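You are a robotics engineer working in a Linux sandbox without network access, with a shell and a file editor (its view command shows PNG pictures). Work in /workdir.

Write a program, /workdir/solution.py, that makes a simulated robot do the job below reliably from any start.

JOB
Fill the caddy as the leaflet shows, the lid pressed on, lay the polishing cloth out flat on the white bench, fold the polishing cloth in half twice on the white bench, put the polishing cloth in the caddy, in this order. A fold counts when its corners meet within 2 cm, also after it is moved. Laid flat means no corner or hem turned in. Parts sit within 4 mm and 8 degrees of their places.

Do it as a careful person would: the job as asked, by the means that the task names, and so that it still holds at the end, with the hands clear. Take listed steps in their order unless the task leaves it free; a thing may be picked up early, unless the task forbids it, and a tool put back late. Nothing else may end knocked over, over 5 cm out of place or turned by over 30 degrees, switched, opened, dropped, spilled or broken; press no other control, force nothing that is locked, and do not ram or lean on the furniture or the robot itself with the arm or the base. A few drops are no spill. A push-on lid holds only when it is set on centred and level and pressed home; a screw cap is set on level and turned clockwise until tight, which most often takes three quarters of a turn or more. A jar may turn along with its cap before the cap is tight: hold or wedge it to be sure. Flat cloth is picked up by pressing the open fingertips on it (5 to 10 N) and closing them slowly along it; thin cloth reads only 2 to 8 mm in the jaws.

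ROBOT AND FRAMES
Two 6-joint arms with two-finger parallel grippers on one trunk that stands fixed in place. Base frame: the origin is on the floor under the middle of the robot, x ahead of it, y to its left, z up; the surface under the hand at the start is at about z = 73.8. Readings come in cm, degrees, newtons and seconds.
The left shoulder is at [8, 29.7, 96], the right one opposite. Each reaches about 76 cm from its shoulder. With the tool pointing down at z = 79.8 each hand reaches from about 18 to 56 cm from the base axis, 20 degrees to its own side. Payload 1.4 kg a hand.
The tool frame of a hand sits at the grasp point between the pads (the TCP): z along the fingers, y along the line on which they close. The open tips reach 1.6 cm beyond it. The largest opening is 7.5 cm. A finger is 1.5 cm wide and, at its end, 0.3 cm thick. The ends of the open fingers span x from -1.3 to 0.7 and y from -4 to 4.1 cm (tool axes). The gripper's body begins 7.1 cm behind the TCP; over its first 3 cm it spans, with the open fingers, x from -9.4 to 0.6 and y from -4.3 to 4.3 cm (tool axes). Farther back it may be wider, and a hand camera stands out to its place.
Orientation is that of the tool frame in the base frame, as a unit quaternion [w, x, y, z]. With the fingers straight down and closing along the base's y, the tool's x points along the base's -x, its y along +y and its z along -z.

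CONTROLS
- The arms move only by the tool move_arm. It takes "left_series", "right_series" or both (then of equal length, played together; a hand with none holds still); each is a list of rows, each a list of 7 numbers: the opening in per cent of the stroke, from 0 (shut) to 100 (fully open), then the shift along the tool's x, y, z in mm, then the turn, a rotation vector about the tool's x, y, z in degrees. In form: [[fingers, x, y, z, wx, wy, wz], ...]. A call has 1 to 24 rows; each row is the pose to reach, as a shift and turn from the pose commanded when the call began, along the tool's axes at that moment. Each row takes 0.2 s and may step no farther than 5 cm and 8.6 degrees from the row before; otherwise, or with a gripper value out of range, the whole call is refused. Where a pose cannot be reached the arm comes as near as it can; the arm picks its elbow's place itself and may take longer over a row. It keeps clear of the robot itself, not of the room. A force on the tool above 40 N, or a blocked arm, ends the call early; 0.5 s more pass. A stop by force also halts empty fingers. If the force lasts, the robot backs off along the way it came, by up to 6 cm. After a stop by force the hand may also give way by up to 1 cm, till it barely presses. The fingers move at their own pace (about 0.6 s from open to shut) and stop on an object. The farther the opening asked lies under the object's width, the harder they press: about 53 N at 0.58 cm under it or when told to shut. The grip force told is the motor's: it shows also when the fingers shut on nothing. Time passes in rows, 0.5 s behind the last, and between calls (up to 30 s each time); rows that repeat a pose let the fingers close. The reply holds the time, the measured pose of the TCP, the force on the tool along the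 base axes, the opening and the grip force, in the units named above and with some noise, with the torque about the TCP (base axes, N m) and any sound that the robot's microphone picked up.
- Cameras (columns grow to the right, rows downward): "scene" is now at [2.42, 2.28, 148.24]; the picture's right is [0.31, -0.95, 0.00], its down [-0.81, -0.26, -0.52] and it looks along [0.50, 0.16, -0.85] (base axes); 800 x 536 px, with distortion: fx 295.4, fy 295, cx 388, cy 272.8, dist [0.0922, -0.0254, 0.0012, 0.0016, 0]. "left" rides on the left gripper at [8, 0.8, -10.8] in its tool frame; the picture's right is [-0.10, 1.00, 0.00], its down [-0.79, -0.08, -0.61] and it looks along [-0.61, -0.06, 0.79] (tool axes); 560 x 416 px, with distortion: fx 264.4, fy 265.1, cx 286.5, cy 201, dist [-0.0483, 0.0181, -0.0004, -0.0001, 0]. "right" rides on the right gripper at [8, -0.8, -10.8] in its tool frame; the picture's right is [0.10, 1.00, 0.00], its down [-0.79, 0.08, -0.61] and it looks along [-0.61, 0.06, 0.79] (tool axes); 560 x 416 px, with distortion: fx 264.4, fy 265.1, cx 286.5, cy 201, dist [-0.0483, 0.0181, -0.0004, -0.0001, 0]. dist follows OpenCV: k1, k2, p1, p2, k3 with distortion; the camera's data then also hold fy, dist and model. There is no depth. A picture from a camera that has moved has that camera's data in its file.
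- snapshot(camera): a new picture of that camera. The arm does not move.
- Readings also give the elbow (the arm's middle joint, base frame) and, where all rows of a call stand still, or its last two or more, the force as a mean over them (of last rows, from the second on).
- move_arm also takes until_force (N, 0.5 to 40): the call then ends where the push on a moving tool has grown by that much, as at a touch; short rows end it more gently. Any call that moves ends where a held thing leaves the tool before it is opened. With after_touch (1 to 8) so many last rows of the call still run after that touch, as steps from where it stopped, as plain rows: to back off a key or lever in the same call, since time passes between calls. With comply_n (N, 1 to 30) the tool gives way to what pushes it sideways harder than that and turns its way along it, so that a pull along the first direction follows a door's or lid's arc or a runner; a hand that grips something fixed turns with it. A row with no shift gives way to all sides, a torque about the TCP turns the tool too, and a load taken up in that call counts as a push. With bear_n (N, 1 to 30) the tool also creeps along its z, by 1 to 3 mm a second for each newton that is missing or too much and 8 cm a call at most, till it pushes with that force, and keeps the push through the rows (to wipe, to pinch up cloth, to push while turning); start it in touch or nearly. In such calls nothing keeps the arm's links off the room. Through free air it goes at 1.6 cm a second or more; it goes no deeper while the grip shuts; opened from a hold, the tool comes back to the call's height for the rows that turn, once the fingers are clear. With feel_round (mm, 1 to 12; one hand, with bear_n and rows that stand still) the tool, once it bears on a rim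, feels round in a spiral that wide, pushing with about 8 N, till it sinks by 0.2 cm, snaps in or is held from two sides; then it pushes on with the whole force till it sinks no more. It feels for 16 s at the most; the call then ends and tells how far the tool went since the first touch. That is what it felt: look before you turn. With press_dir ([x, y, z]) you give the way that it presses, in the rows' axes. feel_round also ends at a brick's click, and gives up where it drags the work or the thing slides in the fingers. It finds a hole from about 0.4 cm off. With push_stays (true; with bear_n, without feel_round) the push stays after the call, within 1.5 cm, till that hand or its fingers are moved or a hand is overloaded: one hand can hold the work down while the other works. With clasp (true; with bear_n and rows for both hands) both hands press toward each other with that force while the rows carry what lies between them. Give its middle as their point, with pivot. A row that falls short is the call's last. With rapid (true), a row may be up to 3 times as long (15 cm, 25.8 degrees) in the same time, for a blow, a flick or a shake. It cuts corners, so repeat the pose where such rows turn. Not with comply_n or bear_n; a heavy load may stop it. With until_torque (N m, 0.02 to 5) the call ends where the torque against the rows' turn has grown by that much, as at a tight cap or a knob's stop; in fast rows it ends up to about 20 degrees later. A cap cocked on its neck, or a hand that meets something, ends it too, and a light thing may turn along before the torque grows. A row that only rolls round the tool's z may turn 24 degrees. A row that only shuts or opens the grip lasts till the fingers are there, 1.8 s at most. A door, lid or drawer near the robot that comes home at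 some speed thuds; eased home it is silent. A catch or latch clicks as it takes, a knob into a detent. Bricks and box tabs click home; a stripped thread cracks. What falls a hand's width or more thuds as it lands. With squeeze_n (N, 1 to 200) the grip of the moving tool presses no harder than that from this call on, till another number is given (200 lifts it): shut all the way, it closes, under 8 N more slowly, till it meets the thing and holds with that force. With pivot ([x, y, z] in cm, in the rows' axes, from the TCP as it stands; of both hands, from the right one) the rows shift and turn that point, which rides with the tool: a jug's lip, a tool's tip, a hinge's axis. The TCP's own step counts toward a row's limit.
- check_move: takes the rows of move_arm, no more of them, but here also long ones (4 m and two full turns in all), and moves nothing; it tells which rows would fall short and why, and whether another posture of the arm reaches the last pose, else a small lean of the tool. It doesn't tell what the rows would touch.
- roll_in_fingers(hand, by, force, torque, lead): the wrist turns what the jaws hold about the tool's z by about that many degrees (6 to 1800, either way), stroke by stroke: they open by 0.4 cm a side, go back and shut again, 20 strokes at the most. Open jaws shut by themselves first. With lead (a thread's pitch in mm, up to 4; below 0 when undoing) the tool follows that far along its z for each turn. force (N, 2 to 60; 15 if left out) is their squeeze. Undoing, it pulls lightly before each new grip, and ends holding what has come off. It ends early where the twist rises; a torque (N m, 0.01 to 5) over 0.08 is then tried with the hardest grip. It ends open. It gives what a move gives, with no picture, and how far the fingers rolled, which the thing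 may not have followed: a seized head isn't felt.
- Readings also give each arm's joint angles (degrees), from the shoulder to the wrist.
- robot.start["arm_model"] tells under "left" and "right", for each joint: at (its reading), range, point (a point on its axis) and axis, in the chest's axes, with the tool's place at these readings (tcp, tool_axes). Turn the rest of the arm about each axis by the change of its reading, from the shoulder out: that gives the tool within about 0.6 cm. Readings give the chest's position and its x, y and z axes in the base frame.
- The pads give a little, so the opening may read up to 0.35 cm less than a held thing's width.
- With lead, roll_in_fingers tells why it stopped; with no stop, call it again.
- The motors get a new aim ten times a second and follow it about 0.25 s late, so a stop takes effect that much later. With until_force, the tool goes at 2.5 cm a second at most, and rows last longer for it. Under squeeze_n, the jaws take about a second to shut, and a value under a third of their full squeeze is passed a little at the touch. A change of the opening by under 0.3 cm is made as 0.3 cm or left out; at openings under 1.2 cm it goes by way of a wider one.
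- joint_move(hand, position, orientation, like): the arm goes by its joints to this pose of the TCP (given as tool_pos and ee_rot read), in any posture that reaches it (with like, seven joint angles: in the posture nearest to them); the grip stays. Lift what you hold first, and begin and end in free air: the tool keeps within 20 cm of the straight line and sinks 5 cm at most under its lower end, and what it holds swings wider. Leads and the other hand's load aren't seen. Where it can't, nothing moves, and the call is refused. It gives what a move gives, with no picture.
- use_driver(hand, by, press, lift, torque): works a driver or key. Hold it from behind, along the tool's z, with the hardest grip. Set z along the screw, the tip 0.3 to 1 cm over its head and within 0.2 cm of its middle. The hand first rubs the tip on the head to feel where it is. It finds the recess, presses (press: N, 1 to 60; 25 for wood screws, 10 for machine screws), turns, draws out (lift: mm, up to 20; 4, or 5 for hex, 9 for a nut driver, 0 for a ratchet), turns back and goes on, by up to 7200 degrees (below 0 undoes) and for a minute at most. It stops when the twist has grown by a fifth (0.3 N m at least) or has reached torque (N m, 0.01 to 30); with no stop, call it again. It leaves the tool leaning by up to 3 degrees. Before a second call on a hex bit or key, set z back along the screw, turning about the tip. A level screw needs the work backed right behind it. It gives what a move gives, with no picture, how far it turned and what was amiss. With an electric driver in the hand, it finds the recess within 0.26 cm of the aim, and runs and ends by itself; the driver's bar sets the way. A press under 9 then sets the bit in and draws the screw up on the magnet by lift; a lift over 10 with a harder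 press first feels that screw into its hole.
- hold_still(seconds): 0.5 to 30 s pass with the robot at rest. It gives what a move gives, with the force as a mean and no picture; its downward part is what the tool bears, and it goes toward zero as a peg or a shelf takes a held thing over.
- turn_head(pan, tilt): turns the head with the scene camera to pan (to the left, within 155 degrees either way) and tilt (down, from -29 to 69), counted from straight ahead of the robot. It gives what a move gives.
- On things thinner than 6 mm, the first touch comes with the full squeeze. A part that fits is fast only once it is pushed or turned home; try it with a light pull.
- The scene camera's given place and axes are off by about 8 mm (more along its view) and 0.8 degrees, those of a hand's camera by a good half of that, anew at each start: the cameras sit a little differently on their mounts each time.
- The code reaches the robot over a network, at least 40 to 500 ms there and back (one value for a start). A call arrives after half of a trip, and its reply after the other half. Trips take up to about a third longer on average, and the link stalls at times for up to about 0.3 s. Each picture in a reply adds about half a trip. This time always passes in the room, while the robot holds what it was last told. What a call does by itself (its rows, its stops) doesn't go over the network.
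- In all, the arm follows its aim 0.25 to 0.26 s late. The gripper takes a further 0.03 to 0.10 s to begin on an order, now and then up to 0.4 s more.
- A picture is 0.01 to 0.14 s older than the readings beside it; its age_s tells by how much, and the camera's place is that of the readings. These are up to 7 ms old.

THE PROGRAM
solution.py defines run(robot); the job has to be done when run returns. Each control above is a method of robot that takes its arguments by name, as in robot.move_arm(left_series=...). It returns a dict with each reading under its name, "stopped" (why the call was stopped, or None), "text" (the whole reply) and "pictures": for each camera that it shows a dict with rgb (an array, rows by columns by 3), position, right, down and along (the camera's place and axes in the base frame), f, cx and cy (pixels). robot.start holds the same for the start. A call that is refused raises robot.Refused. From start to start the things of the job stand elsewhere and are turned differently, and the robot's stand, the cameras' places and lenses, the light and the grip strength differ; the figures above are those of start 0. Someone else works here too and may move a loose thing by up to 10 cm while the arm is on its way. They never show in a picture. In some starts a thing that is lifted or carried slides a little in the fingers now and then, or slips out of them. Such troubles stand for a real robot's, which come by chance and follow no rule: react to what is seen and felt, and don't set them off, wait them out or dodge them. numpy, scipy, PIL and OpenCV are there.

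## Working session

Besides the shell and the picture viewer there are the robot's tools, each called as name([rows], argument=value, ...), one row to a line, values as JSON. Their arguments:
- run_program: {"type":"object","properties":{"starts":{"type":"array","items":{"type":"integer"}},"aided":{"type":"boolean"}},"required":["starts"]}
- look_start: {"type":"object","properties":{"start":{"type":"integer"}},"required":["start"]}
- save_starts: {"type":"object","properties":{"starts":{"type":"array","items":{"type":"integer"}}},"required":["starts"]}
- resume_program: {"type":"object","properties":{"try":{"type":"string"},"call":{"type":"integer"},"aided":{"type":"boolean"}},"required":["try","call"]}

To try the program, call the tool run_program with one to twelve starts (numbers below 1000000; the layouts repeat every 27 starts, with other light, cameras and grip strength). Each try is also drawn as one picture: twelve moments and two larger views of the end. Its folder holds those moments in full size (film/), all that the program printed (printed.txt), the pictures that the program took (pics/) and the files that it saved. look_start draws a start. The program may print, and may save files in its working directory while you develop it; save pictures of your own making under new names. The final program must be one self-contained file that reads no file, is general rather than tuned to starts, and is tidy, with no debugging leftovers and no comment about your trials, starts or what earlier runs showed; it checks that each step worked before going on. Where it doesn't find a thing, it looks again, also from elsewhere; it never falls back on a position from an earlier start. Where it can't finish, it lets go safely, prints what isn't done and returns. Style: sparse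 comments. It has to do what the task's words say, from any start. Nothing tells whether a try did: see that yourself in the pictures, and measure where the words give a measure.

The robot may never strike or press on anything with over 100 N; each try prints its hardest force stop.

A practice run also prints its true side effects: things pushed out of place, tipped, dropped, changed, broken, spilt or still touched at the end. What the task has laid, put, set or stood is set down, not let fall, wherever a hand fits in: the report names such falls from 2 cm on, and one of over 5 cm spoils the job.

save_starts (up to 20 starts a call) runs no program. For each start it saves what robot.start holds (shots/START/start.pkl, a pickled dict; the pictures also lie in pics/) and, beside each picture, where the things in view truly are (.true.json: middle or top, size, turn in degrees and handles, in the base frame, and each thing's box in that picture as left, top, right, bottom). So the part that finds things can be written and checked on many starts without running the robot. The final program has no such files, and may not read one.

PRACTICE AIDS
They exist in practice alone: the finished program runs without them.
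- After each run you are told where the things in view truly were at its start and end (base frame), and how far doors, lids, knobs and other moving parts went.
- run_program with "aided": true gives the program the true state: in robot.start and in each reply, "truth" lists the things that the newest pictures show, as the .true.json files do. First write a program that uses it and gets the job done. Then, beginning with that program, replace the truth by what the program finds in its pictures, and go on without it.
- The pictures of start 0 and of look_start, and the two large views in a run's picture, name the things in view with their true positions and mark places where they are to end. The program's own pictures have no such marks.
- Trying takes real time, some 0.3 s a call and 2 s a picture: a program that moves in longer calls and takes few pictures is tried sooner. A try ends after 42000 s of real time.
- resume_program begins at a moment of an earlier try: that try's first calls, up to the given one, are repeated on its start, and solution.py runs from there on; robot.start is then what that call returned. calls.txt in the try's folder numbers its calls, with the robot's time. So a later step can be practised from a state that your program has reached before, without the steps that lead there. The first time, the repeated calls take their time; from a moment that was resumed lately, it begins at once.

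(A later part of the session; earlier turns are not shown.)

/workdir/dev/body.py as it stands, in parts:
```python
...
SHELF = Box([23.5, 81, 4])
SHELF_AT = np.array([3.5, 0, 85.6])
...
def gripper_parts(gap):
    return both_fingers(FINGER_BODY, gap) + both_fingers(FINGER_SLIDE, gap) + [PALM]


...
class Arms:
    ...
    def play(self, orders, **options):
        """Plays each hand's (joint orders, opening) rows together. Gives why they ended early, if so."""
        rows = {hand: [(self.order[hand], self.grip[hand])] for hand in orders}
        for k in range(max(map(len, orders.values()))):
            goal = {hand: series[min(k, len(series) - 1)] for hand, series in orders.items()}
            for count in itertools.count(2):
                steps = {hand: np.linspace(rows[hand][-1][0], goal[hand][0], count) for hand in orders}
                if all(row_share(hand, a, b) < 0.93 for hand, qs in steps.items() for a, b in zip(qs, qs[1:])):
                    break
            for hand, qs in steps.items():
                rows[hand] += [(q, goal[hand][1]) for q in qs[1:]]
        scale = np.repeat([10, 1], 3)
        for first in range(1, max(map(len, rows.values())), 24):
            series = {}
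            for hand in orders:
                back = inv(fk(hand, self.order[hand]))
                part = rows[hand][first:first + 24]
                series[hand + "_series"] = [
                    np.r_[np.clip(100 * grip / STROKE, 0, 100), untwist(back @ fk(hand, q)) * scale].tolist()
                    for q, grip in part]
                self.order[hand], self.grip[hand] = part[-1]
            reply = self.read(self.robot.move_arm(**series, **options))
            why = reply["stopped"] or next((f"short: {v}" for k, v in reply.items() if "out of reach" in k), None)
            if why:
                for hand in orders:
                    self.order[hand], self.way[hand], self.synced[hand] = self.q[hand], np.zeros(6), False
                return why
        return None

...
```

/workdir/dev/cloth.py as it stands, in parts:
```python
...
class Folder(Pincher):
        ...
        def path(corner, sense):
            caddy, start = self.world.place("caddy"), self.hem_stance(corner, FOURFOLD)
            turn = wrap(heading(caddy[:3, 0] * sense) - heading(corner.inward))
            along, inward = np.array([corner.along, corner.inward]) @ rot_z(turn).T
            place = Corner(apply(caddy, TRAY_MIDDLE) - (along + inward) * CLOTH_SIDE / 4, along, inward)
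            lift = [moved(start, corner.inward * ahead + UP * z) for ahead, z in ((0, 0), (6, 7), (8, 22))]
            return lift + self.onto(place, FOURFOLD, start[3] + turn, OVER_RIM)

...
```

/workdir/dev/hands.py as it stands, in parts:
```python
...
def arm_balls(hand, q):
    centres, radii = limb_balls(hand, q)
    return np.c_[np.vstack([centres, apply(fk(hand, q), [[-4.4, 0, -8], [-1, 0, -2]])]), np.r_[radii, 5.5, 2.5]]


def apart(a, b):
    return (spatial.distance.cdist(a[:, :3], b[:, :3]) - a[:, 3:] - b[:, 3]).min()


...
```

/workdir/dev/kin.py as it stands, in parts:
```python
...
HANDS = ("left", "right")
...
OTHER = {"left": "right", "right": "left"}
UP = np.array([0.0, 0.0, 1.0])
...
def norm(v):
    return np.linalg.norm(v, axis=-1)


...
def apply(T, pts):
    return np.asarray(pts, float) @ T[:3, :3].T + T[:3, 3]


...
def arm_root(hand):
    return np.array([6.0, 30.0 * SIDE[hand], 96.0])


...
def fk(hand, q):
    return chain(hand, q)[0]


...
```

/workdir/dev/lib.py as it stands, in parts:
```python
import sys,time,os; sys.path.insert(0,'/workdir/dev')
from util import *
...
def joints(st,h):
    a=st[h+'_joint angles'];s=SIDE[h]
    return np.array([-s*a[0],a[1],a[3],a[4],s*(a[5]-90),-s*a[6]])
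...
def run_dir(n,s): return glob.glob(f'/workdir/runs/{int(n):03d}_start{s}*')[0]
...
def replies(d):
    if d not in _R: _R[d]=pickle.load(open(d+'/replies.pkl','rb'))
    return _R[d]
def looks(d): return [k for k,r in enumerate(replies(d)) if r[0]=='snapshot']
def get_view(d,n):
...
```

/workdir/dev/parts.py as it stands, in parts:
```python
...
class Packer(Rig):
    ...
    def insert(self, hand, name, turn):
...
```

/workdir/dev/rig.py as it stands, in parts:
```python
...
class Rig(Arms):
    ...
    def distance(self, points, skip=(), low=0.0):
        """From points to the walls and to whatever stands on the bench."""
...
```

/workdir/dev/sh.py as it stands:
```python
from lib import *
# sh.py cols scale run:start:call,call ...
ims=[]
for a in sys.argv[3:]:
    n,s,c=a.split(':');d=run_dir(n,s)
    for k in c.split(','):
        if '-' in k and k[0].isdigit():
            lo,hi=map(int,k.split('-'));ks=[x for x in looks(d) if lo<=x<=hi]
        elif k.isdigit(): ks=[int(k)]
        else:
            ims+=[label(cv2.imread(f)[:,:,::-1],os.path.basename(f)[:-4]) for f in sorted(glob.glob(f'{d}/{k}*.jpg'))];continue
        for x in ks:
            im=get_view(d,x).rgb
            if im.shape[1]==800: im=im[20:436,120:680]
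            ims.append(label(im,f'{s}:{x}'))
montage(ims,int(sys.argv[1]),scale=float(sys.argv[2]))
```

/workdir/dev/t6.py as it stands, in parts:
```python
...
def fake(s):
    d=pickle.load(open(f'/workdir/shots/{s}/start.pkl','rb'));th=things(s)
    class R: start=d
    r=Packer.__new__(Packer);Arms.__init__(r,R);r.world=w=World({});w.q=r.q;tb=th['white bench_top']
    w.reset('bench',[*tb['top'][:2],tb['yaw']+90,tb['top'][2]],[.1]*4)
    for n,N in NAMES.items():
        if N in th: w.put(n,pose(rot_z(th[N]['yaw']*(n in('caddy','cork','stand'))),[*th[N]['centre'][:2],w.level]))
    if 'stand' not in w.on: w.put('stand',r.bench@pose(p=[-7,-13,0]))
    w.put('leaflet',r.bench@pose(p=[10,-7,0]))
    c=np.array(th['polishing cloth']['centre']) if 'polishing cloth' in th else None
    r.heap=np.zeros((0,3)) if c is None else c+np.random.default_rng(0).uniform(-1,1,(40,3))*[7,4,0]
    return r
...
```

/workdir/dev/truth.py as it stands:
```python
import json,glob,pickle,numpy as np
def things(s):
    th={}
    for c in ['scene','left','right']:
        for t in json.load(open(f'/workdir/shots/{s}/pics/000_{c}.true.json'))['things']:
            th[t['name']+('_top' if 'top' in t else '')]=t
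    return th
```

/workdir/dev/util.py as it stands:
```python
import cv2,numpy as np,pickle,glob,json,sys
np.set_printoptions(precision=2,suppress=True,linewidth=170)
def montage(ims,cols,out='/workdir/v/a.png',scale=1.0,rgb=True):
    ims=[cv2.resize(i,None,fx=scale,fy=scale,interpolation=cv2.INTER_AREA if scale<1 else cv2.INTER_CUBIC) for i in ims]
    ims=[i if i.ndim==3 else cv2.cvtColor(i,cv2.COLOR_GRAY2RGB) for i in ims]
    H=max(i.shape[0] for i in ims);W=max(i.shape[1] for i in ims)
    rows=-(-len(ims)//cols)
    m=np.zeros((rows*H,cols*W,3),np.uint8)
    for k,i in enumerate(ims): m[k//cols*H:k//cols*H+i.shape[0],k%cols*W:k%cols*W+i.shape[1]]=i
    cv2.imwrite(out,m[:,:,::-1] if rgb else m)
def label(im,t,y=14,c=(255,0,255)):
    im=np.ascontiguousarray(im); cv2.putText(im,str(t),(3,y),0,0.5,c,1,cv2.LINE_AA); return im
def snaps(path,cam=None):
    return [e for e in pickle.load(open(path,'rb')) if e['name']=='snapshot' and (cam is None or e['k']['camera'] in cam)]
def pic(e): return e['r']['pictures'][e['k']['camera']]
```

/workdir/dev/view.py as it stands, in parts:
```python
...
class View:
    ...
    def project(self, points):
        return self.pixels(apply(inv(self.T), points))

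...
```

View /workdir/v/a.png

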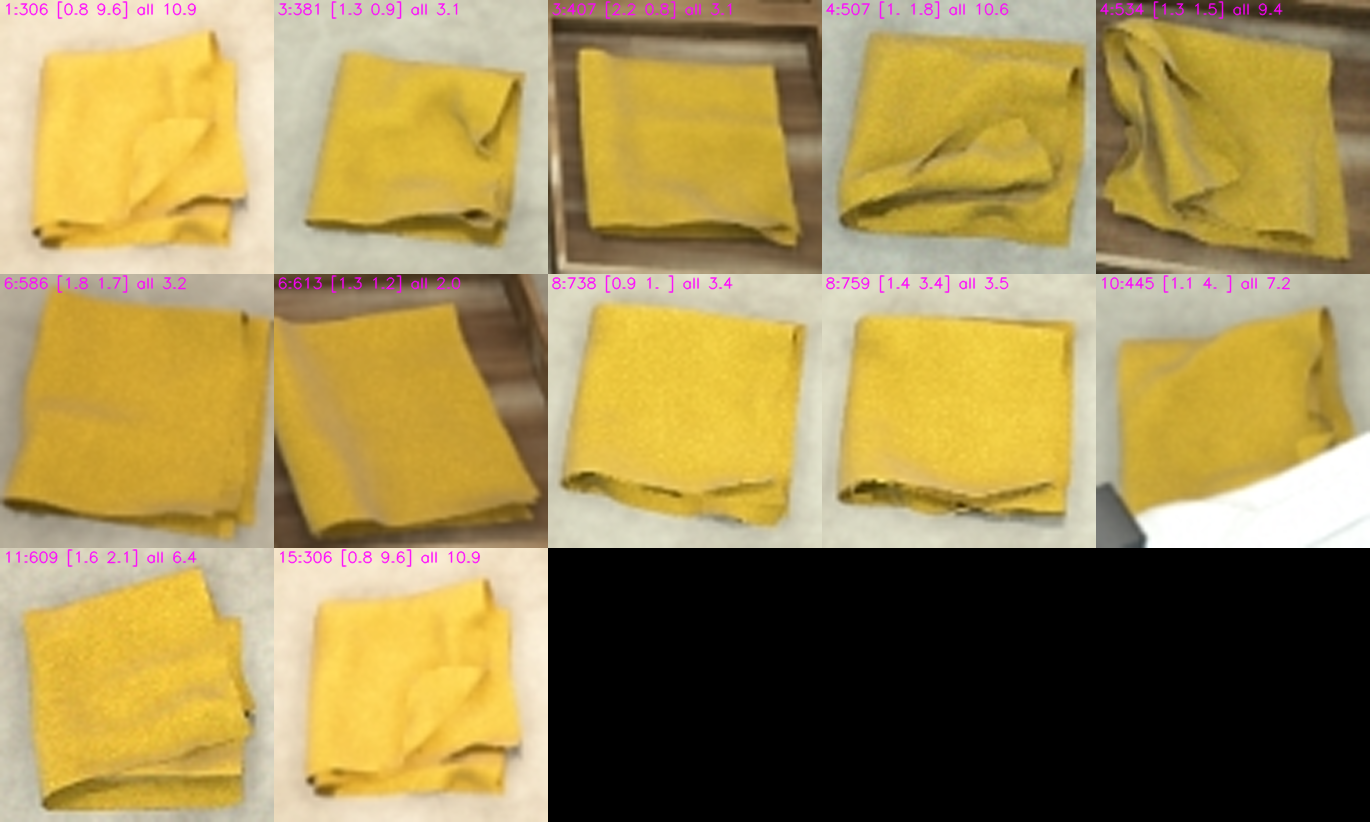

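```bash
cd /workdir && sed -i "s|def run_dir(n,s): .*|def run_dir(n,s): return f'/workdir/runs/{int(n):03d}_start{s}'|" dev/lib.py && cat > dev/ft.py <<'E'
import sys,re,glob
n=int(sys.argv[1]); want=sys.argv[2]
for d in sorted(glob.glob(f'/workdir/runs/{n:03d}_start*'),key=lambda d:int(d.split('start')[1])):
    L=[re.sub(' +',' ',l.strip()).replace('[ ','[').replace(' ]',']') for l in open(d+'/log.txt')]
    idx=[i for i,l in enumerate(L) if ' CLOTH ' in l or ' END ' in l]
    for a,b in zip(idx,idx[1:]):
        seg=L[a:b]
        if L[a].split()[3]!=want or not any('DOWN' in l for l in seg): continue
        out=[d.split('start')[1]+':'+L[a].split()[0], 'gaps '+' '.join(l.split()[5] for l in seg if ' pinch ' in l)]
        k=2 if want=='0' else 1
        out+=['st'+l.split('seen-true')[1] for l in seg if 'seen-true' in l][-k:]
        out+=[' '.join(re.findall(r'\d\[[^]]*\]',l))+' |' for l in seg if 'DOWN' in l][-2:]
        out+=[re.search('MEET.*|$',L[b]).group()[5:]]
        print(*out)
E
python dev/ft.py 52 0; echo; python dev/ft.py 52 1
```

```text
0:296 gaps 1.08 0.29 0.00 0.25 st [-0.4 1.3 -0.1] st [2.6 -0. -0.5] 0[-3.4 2.2 0.1] 1[-1.9 2.5 1.1] | 2[-3.2 2. 0.1] 3[-6.3 2.5 0.4] | [1.9 3.1] all 29.0
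1:737 gaps 0.18 0.00 0.26 st [-0.1 -0.1 -0.1] st [0.5 -0.5 -1.1] 0[-2. 2.1 1.] 1[-2.7 1.8 0.1] | 2[-2.7 1.6 0.8] 3[-0.1 2.8 0.5] | [1.2 2.9] all 29.2
3:297 gaps 0.00 0.19 0.24 st [0.2 0.1 -0.6] st [0.4 -0.1 -0.1] 1[-1.7 1.7 0.4] 2[-2.7 1.7 0.5] | 0[-2.7 2.4 0.3] 3[-2.5 1.1 0.1] | [1.3 1.] all 29.4
4:439 gaps 0.20 0.22 st [-0.3 0.4 -0.5] st [0.9 -0.7 -0.4] 1[-0.4 1.6 0.1] 2[-0.2 2.8 0.7] | 0[-0.2 1.6 0.1] 3[0.3 2. 0.6] | [0.8 1.4] all 28.8
6:416 gaps 0.00 0.25 0.25 st [-0.1 -0.4 -0.1] st [-0.1 -0.1 -0.4] 2[-1.8 2.2 0.3] 3[-2.1 2.1 0.1] | 0[-2.6 1.8 0.1] 1[-2.8 3.1 0.4] | [1.3 0.4] all 29.5
6:506 gaps 0.06 0.28 0.19 st [0.3 -0.4 -0.1] st [0.3 -0.6 -0.1] 2[-1.5 -0.7 0.1] 3[-2.2 0.8 0.4] | 0[-1. 1. 0.6] 1[-2.1 2.3 0.1] | [1.8 1.7] all 30.1
8:261 gaps 0.21 0.25 st [0. 0.2 -0.1] st [-3.5 -2.5 -0.1] 0[-4. 2.4 0.1] 1[-3.2 2. 0.3] | 2[-2.5 1.1 1.5] 3[-0.4 4.3 0.1] | [1. 4.1] all 29.5
8:492 gaps 0.25 0.27 st [-0. 0.1 -0.1] st [-2. -2.1 -0.1] 0[-3. 1.4 0.1] 1[-2.2 3.6 0.4] | 2[-2.6 2.2 1.] 3[-0.4 3.6 0.1] | [2.4 2.8] all 29.3
8:635 gaps 0.23 1.20 0.27 st [-0. 0.2 -0.1] st [0. -0.2 -0.1] 0[-2. 3.4 0.4] 1[-2.2 1.9 0.1] | 2[-2.2 1.5 0.1] 3[-0.6 1.7 0.3] | [1.6 1.7] all 29.4
9:508 gaps 0.20 0.25 st [0. -1.3 -0.5] st [-1. -0.8 -0.1] 0[-2.3 1.6 0.2] 1[-0.9 2.7 1.5] | 2[-3.8 1.4 0.7] 3[-2.2 1.6 0.1] | [2.2 1.8] all 29.2
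10:354 gaps 0.25 0.25 st [-3.5 -2.9 -0.1] st [0. -0.3 -0.5] 2[-1. 4.3 0.1] 3[1.9 5.6 0.1] | 0[-2.3 1.4 0.1] 1[-1.6 1.8 0.3] | [0.9 3.1] all 29.0
11:298 gaps 0.22 0.25 st [-1.1 -0.1 -1.2] st [0.5 0.2 -0.8] 1[-2.3 2.6 1.2] 2[-2.7 3.7 0.6] | 0[-3.6 1.3 -0.] 3[-3.3 1.8 0.3] | [0.6 1.3] all 28.9
11:539 gaps 0.22 0.25 st [0.1 1.3 -0.5] st [0.6 0.1 -0.7] 1[-1.5 4.3 0.2] 2[-2.4 2.2 0.4] | 0[-2.8 3.2 0.6] 3[-2.9 1.5 0.6] | [1.7 2.3] all 29.6
15:236 gaps 0.23 0.23 st [-1.4 -0.5 -0.1] st [0.2 0.1 -0.3] 2[-1.5 4.5 0.3] 3[-2.2 1.8 0.1] | 0[-1.7 2.1 0.1] 1[-0.9 1.9 0.6] | [0.9 2.9] all 29.2

1:792 gaps 0.24 st [-0.1 0.2 -0.7] 0[-5.4 -1. 2.2] 1[-4.5 -0.3 3.4] 2[-6. -1.9 0.5] 3[-5.1 0.5 0.5] | 0[-5.7 3. 2.2] 1[-5. 3.7 3.4] 2[-6.4 2.2 0.6] 3[-5.4 4.6 0.5] | [1.6 2.6] all 3.5
3:354 gaps 0.26 st [0.1 -0.3 0.1] 0[-4.8 -2. 0.2] 1[-6.1 -0.8 2.5] 2[-5.2 -1.1 2.3] 3[-6.1 -1.7 0.1] | 0[-5.2 -0.6 0.2] 1[-6.1 0.5 3.] 2[-5.3 0.2 2.7] 3[-6.5 -0.3 0.1] | [1.3 0.9] all 3.1
4:481 gaps 0.24 st [-0.1 0.4 0.] 0[-6. -1.7 0.1] 1[2.9 4.1 0.5] 2[2. 2.9 1.6] 3[-5.2 -1.3 0.7] | 0[-6.2 -0.5 0.1] 1[2.7 5.3 0.5] 2[1.8 3.9 1.1] 3[-5.4 -0.2 0.7] | [1. 1.8] all 10.6
6:561 gaps 0.22 st [0.2 -0.8 -0.4] 0[-6.2 -1.7 0.6] 1[-5. -2.9 0.1] 2[-5.6 -0.6 1.3] 3[-4.6 -1.8 2.] | 0[-6.2 0.7 0.6] 1[-5. -0.6 0.1] 2[-5.4 1.9 2.] 3[-4.7 0.5 1.7] | [1.8 1.7] all 3.2
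8:690 gaps 0.27 st [0.2 -0. 0.1] 0[-4.3 -1.4 2.] 1[-4.6 -0.8 2.4] 2[-5.8 -2. 0.1] 3[-6.6 -1.3 0.1] | 0[-4.6 1.8 2.2] 1[-4.6 2.5 2.8] 2[-5.8 1.3 0.1] 3[-6.6 1.9 0.1] | [0.9 1.] all 3.4
9:553 gaps 0.18 st [-1.4 -0.5 -0.6] 2[-3. -3.5 8.5] 3[-6.7 -6. 0.1] | [2.2 2.7] all 27.8
10:397 gaps 0.47 st [2.2 -1.1 -0.2] 0[-9.1 -1.3 0.1] 1[-8.2 -0.7 0.3] 2[-5.1 0.2 3.4] 3[-3.6 2.1 0.9] | 0[-9.4 2.3 0.1] 1[-8.6 2.9 0.3] 2[-4.7 0.8 2.5] 3[-3. 4.4 2.4] | [1.1 4.] all 7.2
11:583 gaps 0.25 st [3.1 0. -0.4] 0[-9.4 -1.5 0.5] 1[-4.3 -0.9 1.6] 2[-5.5 -2.6 0.9] | 0[-9.1 2.3 0.5] 1[-4.3 2.7 1.3] 2[-5.7 1.3 0.5] 3[-10.7 2.2 0.6] | [1.6 2.1] all 6.4
15:279 gaps 0.20 st [2.3 -0.7 -0.6] 0[-8.3 -1.9 0.1] 1[-8.1 -1.2 0.6] 2[-5.4 -2.7 1.6] 3[0.2 5. 0.8] | 0[-8.3 1.8 0.1] 1[-8.1 2.4 0.6] 2[-5.3 0.8 1.8] 3[0. 8.8 0.5] | [0.8 9.6] all 10.9
```

```bash
cd /workdir && X='follow\|route\| obs \|touch\|STAGE\| inf \|^ \| hold \|stretch\|DOWN\|stayed'; for a in "10 397 445" "11 583 609" "15 279 306" ; do set -- $a; echo "== $1"; dev/lg 52 $1 $2 $3 "$X" 150; done
```

```text
== 10
397 809s CLOTH 1 area 0.50 flaw 0.93 [ 0.3 0.7 -1.2 0.1] 0.50 0.30 open 0.49 [0.1 0.3 0.1 0.1] MEET [0.9 3.1] all 29.0
397 809s lay 0.82 l [15 24]>[14 51] roll 5>37 tilt 35 bank 50 lean 16
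399 815s corner [0.1 0.4] seen-true [-1.6 -0.1 0. ]
407 829s pinch left 1.7/1 0.47 [-17. 35. -6.]
412 834s corner [3.5 0.1] seen-true [ 2.7 -1.1 -0.2]
414 837s corner [-0. 0.1] seen-true [ 2.2 -1.1 -0.2]
419 845s ! {'left': 'row 5 (row 5: the arm would meet the other arm; short by 0.7 cm and 2.0 degrees)'}
426 854s ! {'left': 'row 1 (row 1: the arm would meet the other arm; short by 1.9 cm and 6.0 degrees)'}
433 862s ! {'left': 'row 1 (row 1: the arm would meet the other arm; short by 3.3 cm and 2.0 degrees)'}
440 871s ! {'left': 'row 1 (row 1: the arm would meet the other arm; short by 1.9 cm and 6.0 degrees)'}
445 876s CLOTH 2 area 0.13 flaw 6.32 open 0.27 MEET [1.1 4. ] all 7.2
== 11
583 1056s CLOTH 1 area 0.50 flaw 0.38 [-0.1 0.5 -0.3 0. ] 0.50 0.30 open 0.50 [0.6 0.2 0.4 0.6] MEET [1.7 2.3] all 29.6
583 1056s lay 0.84 l [13 25]>[13 52] roll 6>38 tilt 35 bank 50 lean 17
585 1061s corner [0. 0.4] seen-true [ 1.1 -0.1 -0.3]
590 1069s ! {'stopped': 'stopped in row 3 (left hand): the held thing left the tool; the commanded pose is now the measure
593 1074s pinch left 1.8/5 0.25 [-14. 35. -6.]
598 1078s corner [4.4 0.4] seen-true [ 3. -0. -0.4]
600 1080s corner [0. 0.] seen-true [ 3.1 0. -0.4]
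605 1088s ! {'left': 'row 7 (row 7: the arm would meet the other arm; short by 0.4 cm and 0.0 degrees)'}
609 1094s CLOTH 2 area 0.29 flaw 4.03 open 0.29 MEET [1.6 2.1] all 6.4
== 15
279 494s CLOTH 1 area 0.49 flaw 0.54 [-0.5 0.5 -0.5 0.1] 0.80 0.50 open 0.48 [0.1 0.6 0.3 0.1] MEET [0.9 2.9] all 29.2
279 494s lay 0.50 l [19 24]>[14 50] roll 3>38 tilt 24 bank 50 lean 16
281 500s corner [ 0.2 -0.1] seen-true [-0.1 -0.9 0. ]
287 509s ! {'stopped': 'stopped in row 2 (left hand): the held thing left the tool; the commanded pose is now the measure
290 513s pinch left 1.8/3 0.20 [-9. 24. -6.]
295 517s corner [2.4 0.2] seen-true [ 2.5 -0.4 -0. ]
297 520s corner [0. 0.6] seen-true [ 2.3 -0.7 -0.6]
306 533s CLOTH 2 area 0.28 flaw 2.07 [2.7 0.2 0.4 0.1] 1.50 1.20 open 0.27 [0.1 0.6 1.8 0.5] MEET [0.8 9.6] all 10.9
```

```bash
cd /workdir && python dev/sh.py 4 0.62 52:10:409,412,414,417 52:15:292,295,297,300 52:4:493,496,498,501 52:3:366,369,371,374
```

```text
(no output)
```

View /workdir/v/a.png

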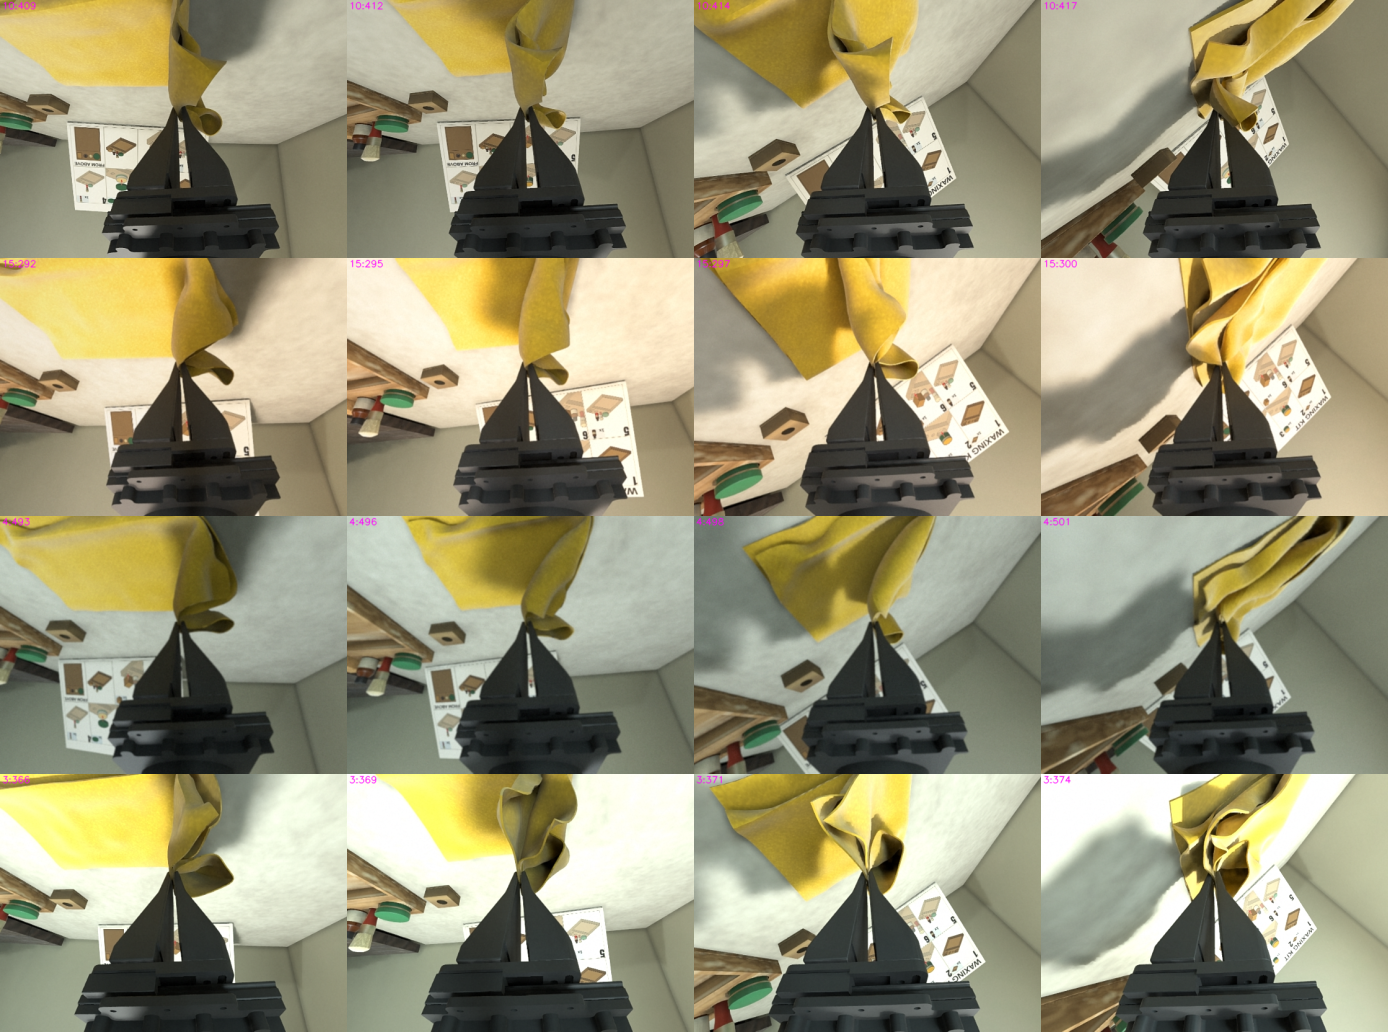

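```bash
cd /workdir && ls dev | tr '\n' ' '; echo; for n in $(seq 20 40); do for d in runs/0${n}_*; do c=$(grep -c 'MEET' $d/log.txt 2>/dev/null); [ "$c" -gt 0 ] 2>/dev/null && echo "$d $(grep 'CLOTH\|END' $d/log.txt | grep -o 'MEET.*' | tr -s ' ' | sed 's/MEET //' | head -7 | tr '\n' ';' | cut -c1-170)"; done; done
```

```text
arm0.py body.py build.py c1.py c2.py c3.py c4.py c5.py c6.py cal1.py cal2.py cal3.py cal3b.py cal4.py cal5.py cdbg.py cloth.py cloth_046.txt cloth_flip.txt cloth_hang.txt debug.py e1.py e2.py e3.py e4.py e5.py ed.py find.py ft.py gs.py h1.py h2.py h3.py hands.py hands_old.txt hz.py job.py k0.py kin.py lg lib.py mkstate.py opt.py outline.py p1.py parts.py rig.py sh.py shapes.py state.py t1.py t10.py t11.py t12.py t13.py t14.py t15.py t2.py t3.py t4.py t5.py t6.py t7.py t8.py t9.py truth.py util.py view.py world.py x0.py x1.py x2.py x3.py x4.py x5.py x6.py zo.py 
runs/020_start6 
runs/021_start6 
runs/022_start6 
runs/023_start6 
runs/024_start6 
runs/031_start7 pairs [3.01 3.01] all 29.4;pairs [17.62 4.47] all 21.3;
runs/032_start7 pairs [3.11 1.49] all 29.8;pairs [3.11 1.49] all 29.8;pairs [3.11 1.49] all 29.8;
runs/034_start7 pairs [4.41 5.84] all 31.1;
runs/035_start7 pairs [0.92 1.1 ] all 29.7;pairs [19.46 0.73] all 19.9;
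runs/036_start7 
runs/037_start7 pairs [3.78 1.03] all 29.2;
runs/039_start7 [10.2 14.3] all 32.0;
runs/040_start7 
```

```bash
cd /workdir && for n in 20 21 22 23 24; do echo "== $n"; grep 'MEET' runs/0${n}_start6/log.txt | tr -s ' ' | cut -c1-150 | head -9; done; grep -n "def first_fold" -A22 dev/cloth_hang.txt | cut -c1-150 | head -30
```

```text
== 20
61 1398s MEET 5.64 1.24
== 21
42 1414s MEET 4.81 5.28
== 22
90 1448s MEET 26.62 28.91
== 23
34 1401s MEET 0.58 1.70
== 24
35 1404s MEET 1.45 2.53
```

```bash
cd /workdir && cat > dev/pz.py <<'E'
from lib import *
import re
# pz.py cols run start:cloth_call ...   hand views before and after the release of that fold, cut round the true corners
ims=[]
for a in sys.argv[3:]:
    s,c=a.split(':'); d=run_dir(sys.argv[2],s); L=[l for l in open(d+'/log.txt') if l[0].isdigit() and int(l.split()[0])>int(c)]
    L=L[:next(i for i,l in enumerate(L) if ' CLOTH ' in l or ' END ' in l)]
    ks=[(l.split()[3],int(l.split()[0])) for l in L if ' DOWN ' in l]
    for h in 'lr':
        for k in [k for x,k in ks if x==h][-2:]:
            v=get_view(d,k); t=v.info['tools'][v.hand][:3,3]; P=np.array(v.truth['polishing cloth']['own_corners']); p=P[np.argmin(norm(P-t))]
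            far=norm(p-v.T[:3,3]); H=int(265*5.5/far); q=0.6*p+0.4*np.r_[t[:2],p[2]]; x,y=np.clip(v.project(q),[H,H],[560-H,416-H]).astype(int)
            ims.append(label(cv2.resize(v.rgb[y-H:y+H,x-H:x+H],(230,230),interpolation=cv2.INTER_CUBIC),f'{s}:{k}{h}'))
montage(ims,int(sys.argv[1]),scale=1)
E
python dev/pz.py 6 52 3:297 6:416 8:492 8:635 9:508 11:539
```

```text
(no output)
```

View /workdir/v/a.png

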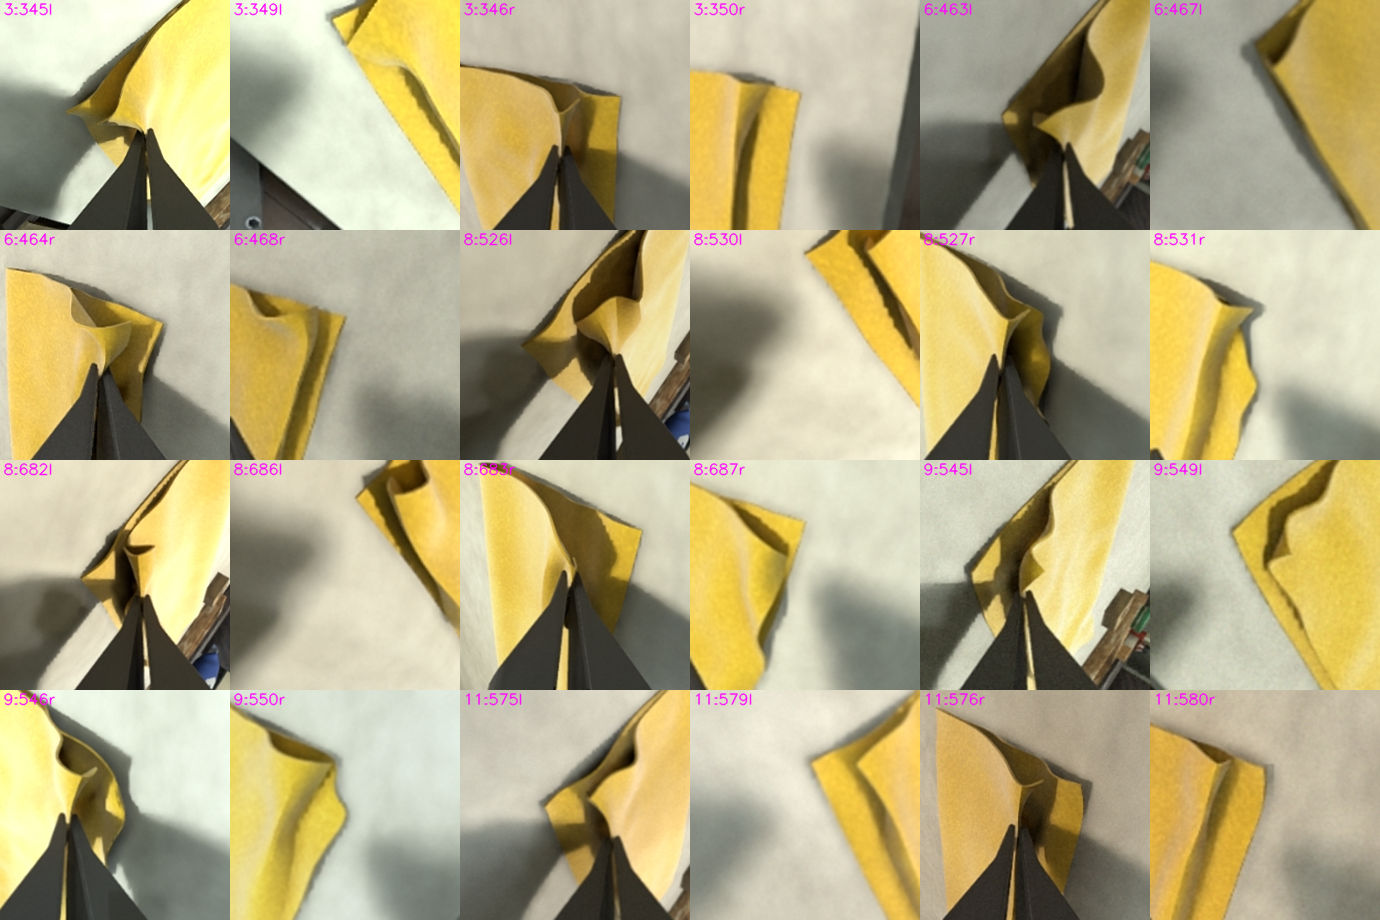

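```bash
cd /workdir && python - <<'E'
import sys; sys.path.insert(0,'/workdir/dev')
from lib import *
for n,s,a,b in ((51,7,176,345),(52,10,225,397),(52,15,520,633)):
    d=run_dir(n,s); R=replies(d); out=[]
    for k in looks(d):
        if a<=k<=b:
            t=R[k][2].get('truth'); t=t['things'] if isinstance(t,dict) else t
            c=[x for x in t if x['name']=='polishing cloth']; w=[x for x in R[looks(d)[-1]][2]['truth']['things'] if x['name']=='white bench'] if isinstance(R[k][2]['truth'],dict) else [x for x in R[looks(d)[-1]][2]['truth'] if x['name']=='white bench']
            if c: out.append('%d/%ds%s %s'%(k,R[k-1][2].get('clock',0),R[k][1]['camera'][0],' '.join('%.1f'%z for z in np.array(c[0]['own_corners'])[:,2]-w[0]['top'][2])))
    print(n,s,' | '.join(out))
print(c[0])
E
```

```text
51 7 176/1150ss 0.0 0.0 0.5 1.1 | 178/1158sl 0.0 0.0 0.5 1.1 | 187/1171sr 0.0 1.8 0.4 1.0 | 209/1222ss 1.5 1.5 0.0 0.0 | 211/1229sl 1.5 1.5 0.0 0.0 | 223/1243sl 1.4 1.5 0.0 0.0 | 232/1257sr 1.4 1.5 3.1 0.0 | 255/1309ss 0.4 0.0 1.2 1.3 | 257/1316sl 0.4 0.0 1.2 1.3 | 269/1334sl 0.3 0.0 1.1 1.3 | 278/1348sr 0.3 1.8 1.1 1.3 | 300/1398ss 1.7 1.5 0.4 0.5 | 303/1407sl 1.7 1.5 0.4 0.5 | 313/1426sr 1.7 1.5 2.0 0.4 | 328/1458sl 0.0 0.0 10.4 10.5 | 329/0sr 0.0 0.0 10.4 10.4 | 331/1460sl 0.0 0.0 5.9 5.9 | 332/0sr 0.0 0.0 5.9 5.9 | 335/1464sl 0.0 0.0 0.9 0.6 | 336/0sr 0.0 0.0 0.9 0.6 | 339/1468sl 0.0 0.0 0.3 0.2 | 340/0sr 0.0 0.0 0.3 0.2 | 344/1480ss 0.0 0.0 0.3 0.2
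52 10 245/489ss 0.2 1.2 0.3 0.1 | 247/497sl 0.2 1.2 0.3 0.1 | 259/515sl 0.3 1.2 0.1 0.1 | 271/534sl 0.3 1.2 0.2 0.1 | 285/558ss 0.3 1.2 0.2 0.1 | 287/564sr 0.3 1.2 0.2 0.1 | 297/585sl 2.8 1.2 0.2 0.1 | 319/643ss 0.2 0.1 0.1 2.6 | 321/650sl 0.2 0.1 0.1 2.6 | 332/668sr 0.1 0.1 1.3 2.7 | 354/724ss 0.1 0.1 0.1 2.9 | 356/731sl 0.1 0.1 0.1 2.9 | 366/748sr 0.1 0.1 1.8 2.9 | 382/785sl 0.5 10.0 8.7 0.1 | 383/0sr 0.5 10.0 8.7 0.1 | 385/788sl 0.5 6.4 5.4 0.1 | 386/0sr 0.5 6.4 5.4 0.1 | 389/793sl 0.5 1.0 0.2 0.1 | 390/0sr 0.5 1.0 0.2 0.1 | 393/799sl 0.1 0.3 0.1 0.1 | 394/0sr 0.1 0.3 0.1 0.1 | 397/808ss 0.1 0.3 0.1 0.1
52 15 525/1031ss 0.6 0.9 1.0 0.0 | 527/1038sl 0.6 0.9 1.0 0.0 | 537/1053sr 0.6 2.1 1.0 0.0 | 559/1104ss 0.8 0.5 1.1 0.0 | 561/1112sl 0.8 0.5 1.1 0.0 | 573/1125sl 0.8 0.6 1.5 0.0 | 584/1138sl 0.8 0.7 1.3 0.0 | 596/1157ss 0.8 0.7 1.2 0.0 | 598/1165sl 0.8 0.7 1.2 0.0 | 610/1179sl 0.8 0.7 1.3 0.0 | 621/1192sl 0.8 0.7 1.3 0.0 | 633/1215ss 0.8 0.7 1.5 0.0
{'name': 'polishing cloth', 'centre': [42.3, 12.7, 75.2], 'corners': [[57.9, 23.8, 75.7], [29.5, 28.7, 76.5], [26.3, 0.7, 75.0], [54.8, -3.8, 75.8]], 'top_z': 76.5, 'own_corners': [[54.8, -3.8, 75.8], [57.9, 23.8, 75.7], [29.5, 28.7, 76.5], [26.3, 0.7, 75.0]], 'lies_open': 0.95}
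```

```bash
cd /workdir && python dev/sh.py 3 0.82 52:10:247,321,356 52:15:598 51:7:211,303; dev/lg 52 10 245 283 'follow\|route\| obs \|STAGE\| inf \|^ \| hold ' 150;  dev/lg 52 15 596 622 'follow\|route\| obs \|STAGE\| inf \|^ \| hold ' 150
```

```text
245 489s CLOTH 0 area 0.97 flaw 1.79 [-0.4 -0.1 -0.5 -0.6] 2.50 1.70 open 0.97 [0.2 1.2 0.3 0.1] 
248 500s touch left [-0.93 -0.69 -1.11]
251 504s touch left [-0.01 -0.34 0.04]
255 511s pinch left 1.1/1 0.00 [-64. 24. 0.]
260 518s touch left [ 0.22 -0.34 0.77]
263 521s touch left [-0.11 -0.03 -0.11]
267 530s pinch left 0.8/0 0.00 [-64. 24. 0.]
272 537s touch left [ 0.18 -0.16 0.67]
276 542s touch left [ 0.18 0.04 -0.19]
280 549s pinch left 0.5/2 0.00 [-64. 24. 0.]
283 553s SLIP the cloth wasn't gripped
596 1158s CLOTH 0 area 0.96 flaw 1.01 [-0.3 -0.6 -1.3 -0.7] 0.80 0.60 open 0.95 [0.9 0.8 1.3 0.1] 
596 1158s lay 0.38 l [ 9 20]>[22 25] roll -91>-86 tilt 12 bank 0 lean 0 r [ 5 43]>[18 48] roll 25>43 tilt 24 bank 0 lean 0
598 1165s corner [ 0.9 -0.7] seen-true [ 0.3 -0.3 -1.2]
599 1167s touch left [-0.04 -0.22 -0.2 ]
602 1170s touch left [0.11 0.12 0.11]
606 1176s pinch left 1.6/1 1.12 [-100. 12. 0.]
610 1179s corner [ 0.6 -1.3] seen-true [ 0. -0.5 -1.3]
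611 1181s touch left [ 0.06 0.05 -0.03]
613 1183s touch left [0.07 0.13 0.15]
617 1189s pinch left 1.6/2 1.05 [-100. 12. 0.]
621 1192s corner [ 0.5 -1.9] seen-true [ 0. -0.5 -1.3]
622 1194s touch left [ 0.02 -0.03 0.01]
```

View /workdir/v/a.png

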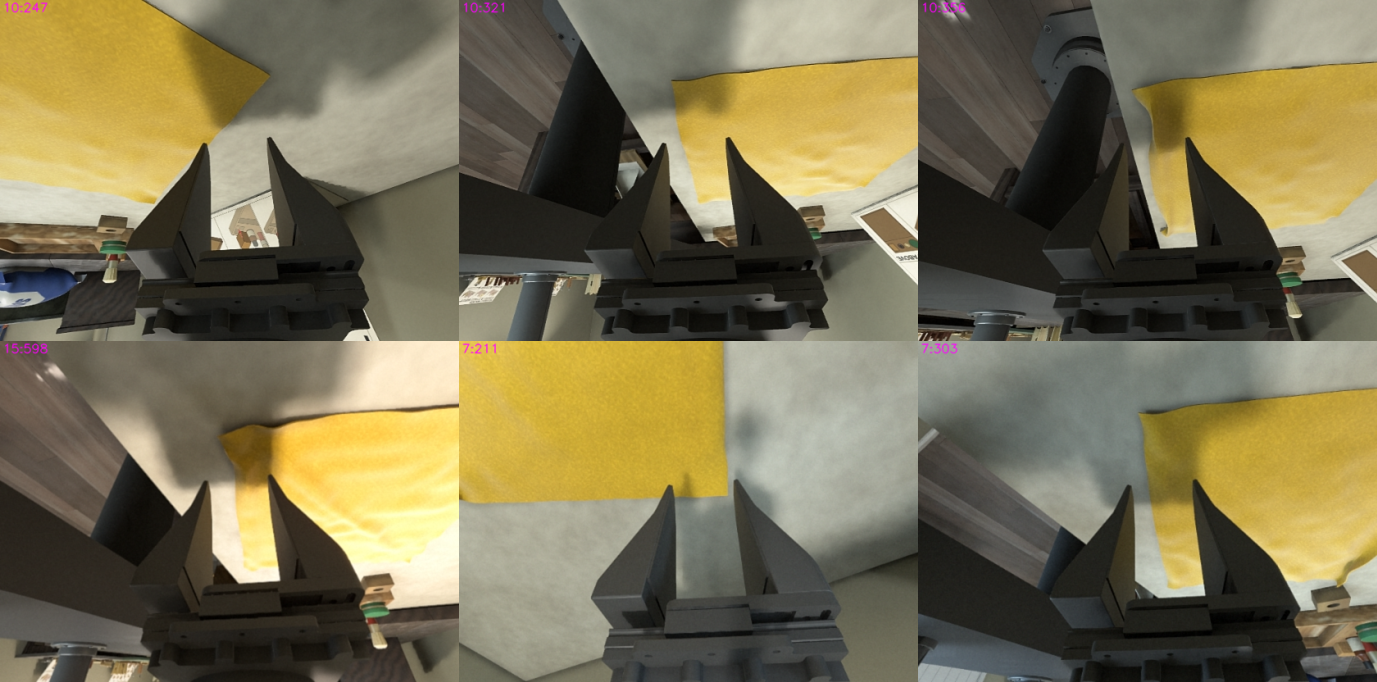

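```bash
cd /workdir && X='follow\| obs \|STAGE\| inf \|^ \| hold \|touch'; grep -n 'SLIP\|CLOTH\|N ' runs/052_start0/log.txt | cut -c1-110 | head -14; echo; dev/lg 52 9 148 170 "$X" 150; dev/lg 52 9 300 322 "$X" 150
```

```text
57:19 31s PLAN tin -1.14 left 34 0 50 False
146:67 80s PLAN lid -1.15 left 34 340 -340 False
181:87 103s PLAN brush -0.57 right 24 50 60 False
227:113 137s PLAN flask -3.49 left 24 350 -40 [31.2   5.11 73.85]
252:136 175s PLAN flask -0.90 right -12 140 210 False
310:170 222s PLAN cork -1.57 right 34 90 0 False
346:194 258s CLOTH 0 area 0.24 flaw 14.30 open 0.22  
398:226 342s CLOTH 0 area 0.38 flaw 20.02 open 0.38  
440:262 416s CLOTH 0 area 0.80 flaw 7.00 open 0.80  
472:290 475s   ! {'stopped': "stopped in row 5 (left hand): the force on the tool passed its limit at 54 N (th
473:290 475s     follow l n13 [ -6.4   22.29   2.97 -33.54   6.75 -10.9 ] r n13 [ -1.54   5.07   8.55 -14.26  
483:296 486s CLOTH 0 area 0.97 flaw 0.97 [-0.3 -1.3 -0.8  0.2] 1.00 0.80 open 0.97 [0.1 1.1 0.6 1.2] 
541:353 578s   DOWN l z 2.0 0.29 0[-3.5 -1.7  0.1] 1[-0.9 -1.2  3. ] MEET [3.9 2.9] all 28.9
542:354 578s   DOWN r z 2.1 0.25 2[-3.6 -1.1  1.5] 3[-6.2 -1.4  0.3] MEET [3.9 2.9] all 28.9

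148 191s align cork seated [-0.02 -0.04 0.03 1.43 -0.48 0.19]
148 191s route right 57 0.20 [1.59 2.6 ]
150 195s CLOTH 0 area 0.25 flaw 15.79 open 0.24 
150 195s route left 66 0.30 [2.6 1.28]
160 218s pinch left 1.1/0 0.32 [-10. 0. -0.]
160 218s route right 50 0.30 [2.6 0.45]
161 223s ! {'right': "row 19 (row 19: the arm would meet the robot's body; short by 0.4 cm and 0.0 degrees)"}
162 224s route right 18 0.30 [-2.27 0.45]
164 227s route right 18 0.30 [-2.28 0.45]
166 230s route right 19 0.30 [-2.49 0.45]
168 233s ! {'right': 'row 4 (row 4: the arm would meet the other arm; short by 1.5 cm and 4.0 degrees)'}
168 233s SLIP the right hand didn't get to the cloth
301 512s stretch 23.72 21.26
302 514s lay -5.70 l [-10 27]>[31 27] roll -38>-58 tilt 35 bank 0 lean 6 r [-10 49]>[31 49] roll 22>64 tilt 12 bank 0 lean 7
308 535s route left 66 0.80 [2.6 2.6]
309 540s route right 63 0.80 [2.6 2.6]
312 544s CLOTH 0 area 0.72 flaw 4.50 open 0.73 
312 544s route left 56 0.04 [2.6 1.01]
313 552s ! {'left': "row 21 (row 21: the arm would meet the robot's body; short by 1.8 cm and 0.0 degrees)"}
314 554s route left 30 0.04 [0.68 1.01]
316 558s route left 30 0.04 [0.52 1.01]
318 562s route left 29 0.04 [0.56 1.01]
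320 566s SLIP the left hand didn't get to the cloth
320 566s route left 64 0.30 [0.62 2.6 ]
```

```bash
cd /workdir && X='follow\| obs \|STAGE\| inf \|^ \| hold \|touch'; dev/lg 52 0 262 296 "$X" 170;  dev/lg 52 0 360 400 "$X" 150 | head -14; cat > dev/t16.py <<'E'
from lib import *
import re
# the robot's own stops: where was the arm, by my model?
seen=set()
for d in sorted(glob.glob('/workdir/runs/0[345]*_start*')):
    try: R=replies(d)
    except Exception: continue
    for k,(name,a,r) in enumerate(R):
        for key,v in r.items():
            if 'out of reach' in key and 'would meet' in str(v):
                h=key.split()[0]; q={x:joints(r,x) for x in HANDS}; kind='body' if 'body' in v else 'arm' if 'other arm' in v else v[-60:]
                tag=(d,h,kind,k//25)
                if tag in seen: continue
                seen.add(tag); T=fk(h,q[h]); B=arm_balls(h,q[h])
                if kind=='body':
                    D=SHELF.distance(B[15:,:3]-SHELF_AT)-B[15:,3]; G=SHELF.distance(apply(T,np.vstack(gripper_parts(4)))-SHELF_AT).min()
                    print(d[-11:],k,h[0],kind,np.round(q[h]).astype(int),T[:3,3].round(),'shelf %.1f ball %d grip %.1f root %.1f'%(D.min(),15+D.argmin(),G,(norm(B[15:,:3]-arm_root(h)+UP*2)-6-B[15:,3]).min()))
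                elif d[14:17]=='052' and k<480: print(d[-11:],k,h[0],kind,'%.1f'%apart(B,arm_balls(OTHER[h],q[OTHER[h]])))
E
python dev/t16.py | cut -c1-140 | awk '!s[$1 $3 $4 $5]++' | head -40
```

```text
262 416s CLOTH 0 area 0.80 flaw 7.00 open 0.80 
262 416s route left 55 0.30 [2.6 1.15]
264 423s corner [-0.5 -0.5] seen-true [-2.1 1. -0.9]
272 435s pinch left 1.4/0 0.29 [61. 0. -0.]
272 435s route right 57 0.30 [2.6 1.45]
274 439s corner [ 0.2 -1.2] seen-true [ 0.7 0.1 -0.1]
281 450s pinch right 1.6/0 0.22 [61. 35. 0.]
284 456s stretch 25.90 23.81
285 456s lay 4.93 l [44 30]>[13 19] roll 70>49 tilt 0 bank -50 lean 0 r [36 53]>[ 5 42] roll 38>10 tilt 24 bank -15 lean 0
290 475s ! {'stopped': "stopped in row 5 (left hand): the force on the tool passed its limit at 54 N (the readings are fr
290 475s route left 41 0.10 [1.53 2.6 ]
291 476s ! {'stopped': 'stopped in row 2 (left hand): the arm was blocked; the commanded pose is now the measured one', '
291 476s route left 44 0.30 [1.54 2.6 ]
293 481s route right 56 0.30 [0.32 2.6 ]
296 486s CLOTH 0 area 0.97 flaw 0.97 [-0.3 -1.3 -0.8 0.2] 1.00 0.80 open 0.97 [0.1 1.1 0.6 1.2] 
296 486s lay 0.84 l [12 18]>[26 24] roll 46>61 tilt 0 bank 0 lean 0 r [ 4 40]>[18 46] roll 10>23 tilt 24 bank 0 lean 1
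296 486s route left 41 0.30 [2.6 1.16]
361 590s CLOTH 1 area 0.47 flaw 2.17 [-0.1 -0.1 -0.2 -2.8] 1.20 1.50 open 0.49 [0.1 1.1 0.1 0.4] MEET [1.9 3.1] all 29.0
361 590s route left 55 0.30 [2.6 1.15]
372 615s pinch left 1.0/1 0.22 [-86. 0. 0.]
372 615s route right 62 0.30 [2.6 1.52]
379 627s ! {'stopped': 'stopped in row 5 (right hand): the held thing left the tool; the commanded pose is now the measur
382 631s pinch right 1.0/0 0.25 [74. 24. 0.]
385 637s stretch 29.91 26.85
386 638s lay -2.28 l [ 5 14]>[39 27] roll -129>-93 tilt 0 bank 0 lean 3 r [-4 40]>[30 53] roll -40>-5 tilt 12 bank 0 lean 24
392 658s route left 64 0.80 [2.6 2.6]
393 663s route right 62 0.80 [2.6 2.6]
396 668s CLOTH 0 area 0.52 flaw 11.21 open 0.50 
396 668s route right 63 0.30 [2.6 1.6]
/044_start0 332 r body [ 70  55  65  29 -15  26] [28. 22. 81.] shelf 1.5 ball 30 grip 5.5 root 37.7
046_start15 264 r body [ 67  48  78  29 -18  30] [29. 17. 81.] shelf 1.3 ball 30 grip 6.6 root 34.0
/046_start8 150 r body [ 71  65  55  30 -33  43] [31. 23. 79.] shelf 3.5 ball 30 grip 7.4 root 39.7
/052_start0 290 r body [ 75  56  66  29 -11  -6] [23. 22. 80.] shelf 0.8 ball 35 grip 1.0 root 35.3
052_start10 419 l arm 1.2
052_start10 425 l arm 0.8
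052_start10 603 l body [-52  10 146 -21  20 -18] [31.  5. 82.] shelf 2.1 ball 30 grip 6.5 root 12.4
/052_start3 376 l arm 2.5
/052_start5 70 r body [-10  -1 156   0 -26  44] [ 30. -39.  80.] shelf 5.3 ball 30 grip 7.3 root 8.7
/052_start5 80 r body [-13   2 151   8 -23  43] [ 29. -39.  80.] shelf 5.0 ball 30 grip 7.3 root 10.4
/052_start6 197 r body [ 69  40  89  27 -26  49] [28. 14. 83.] shelf -2.1 ball 30 grip 5.4 root 32.5
/052_start9 161 r body [ 66  36 108  -3 -25  26] [30. 12. 80.] shelf 2.8 ball 30 grip 5.9 root 26.5
/052_start9 164 r arm 2.4
/052_start9 169 l arm 2.3
/052_start9 313 l body [-63  28 123 -13  29 -32] [31. -6. 81.] shelf 3.1 ball 30 grip 7.0 root 21.4
```

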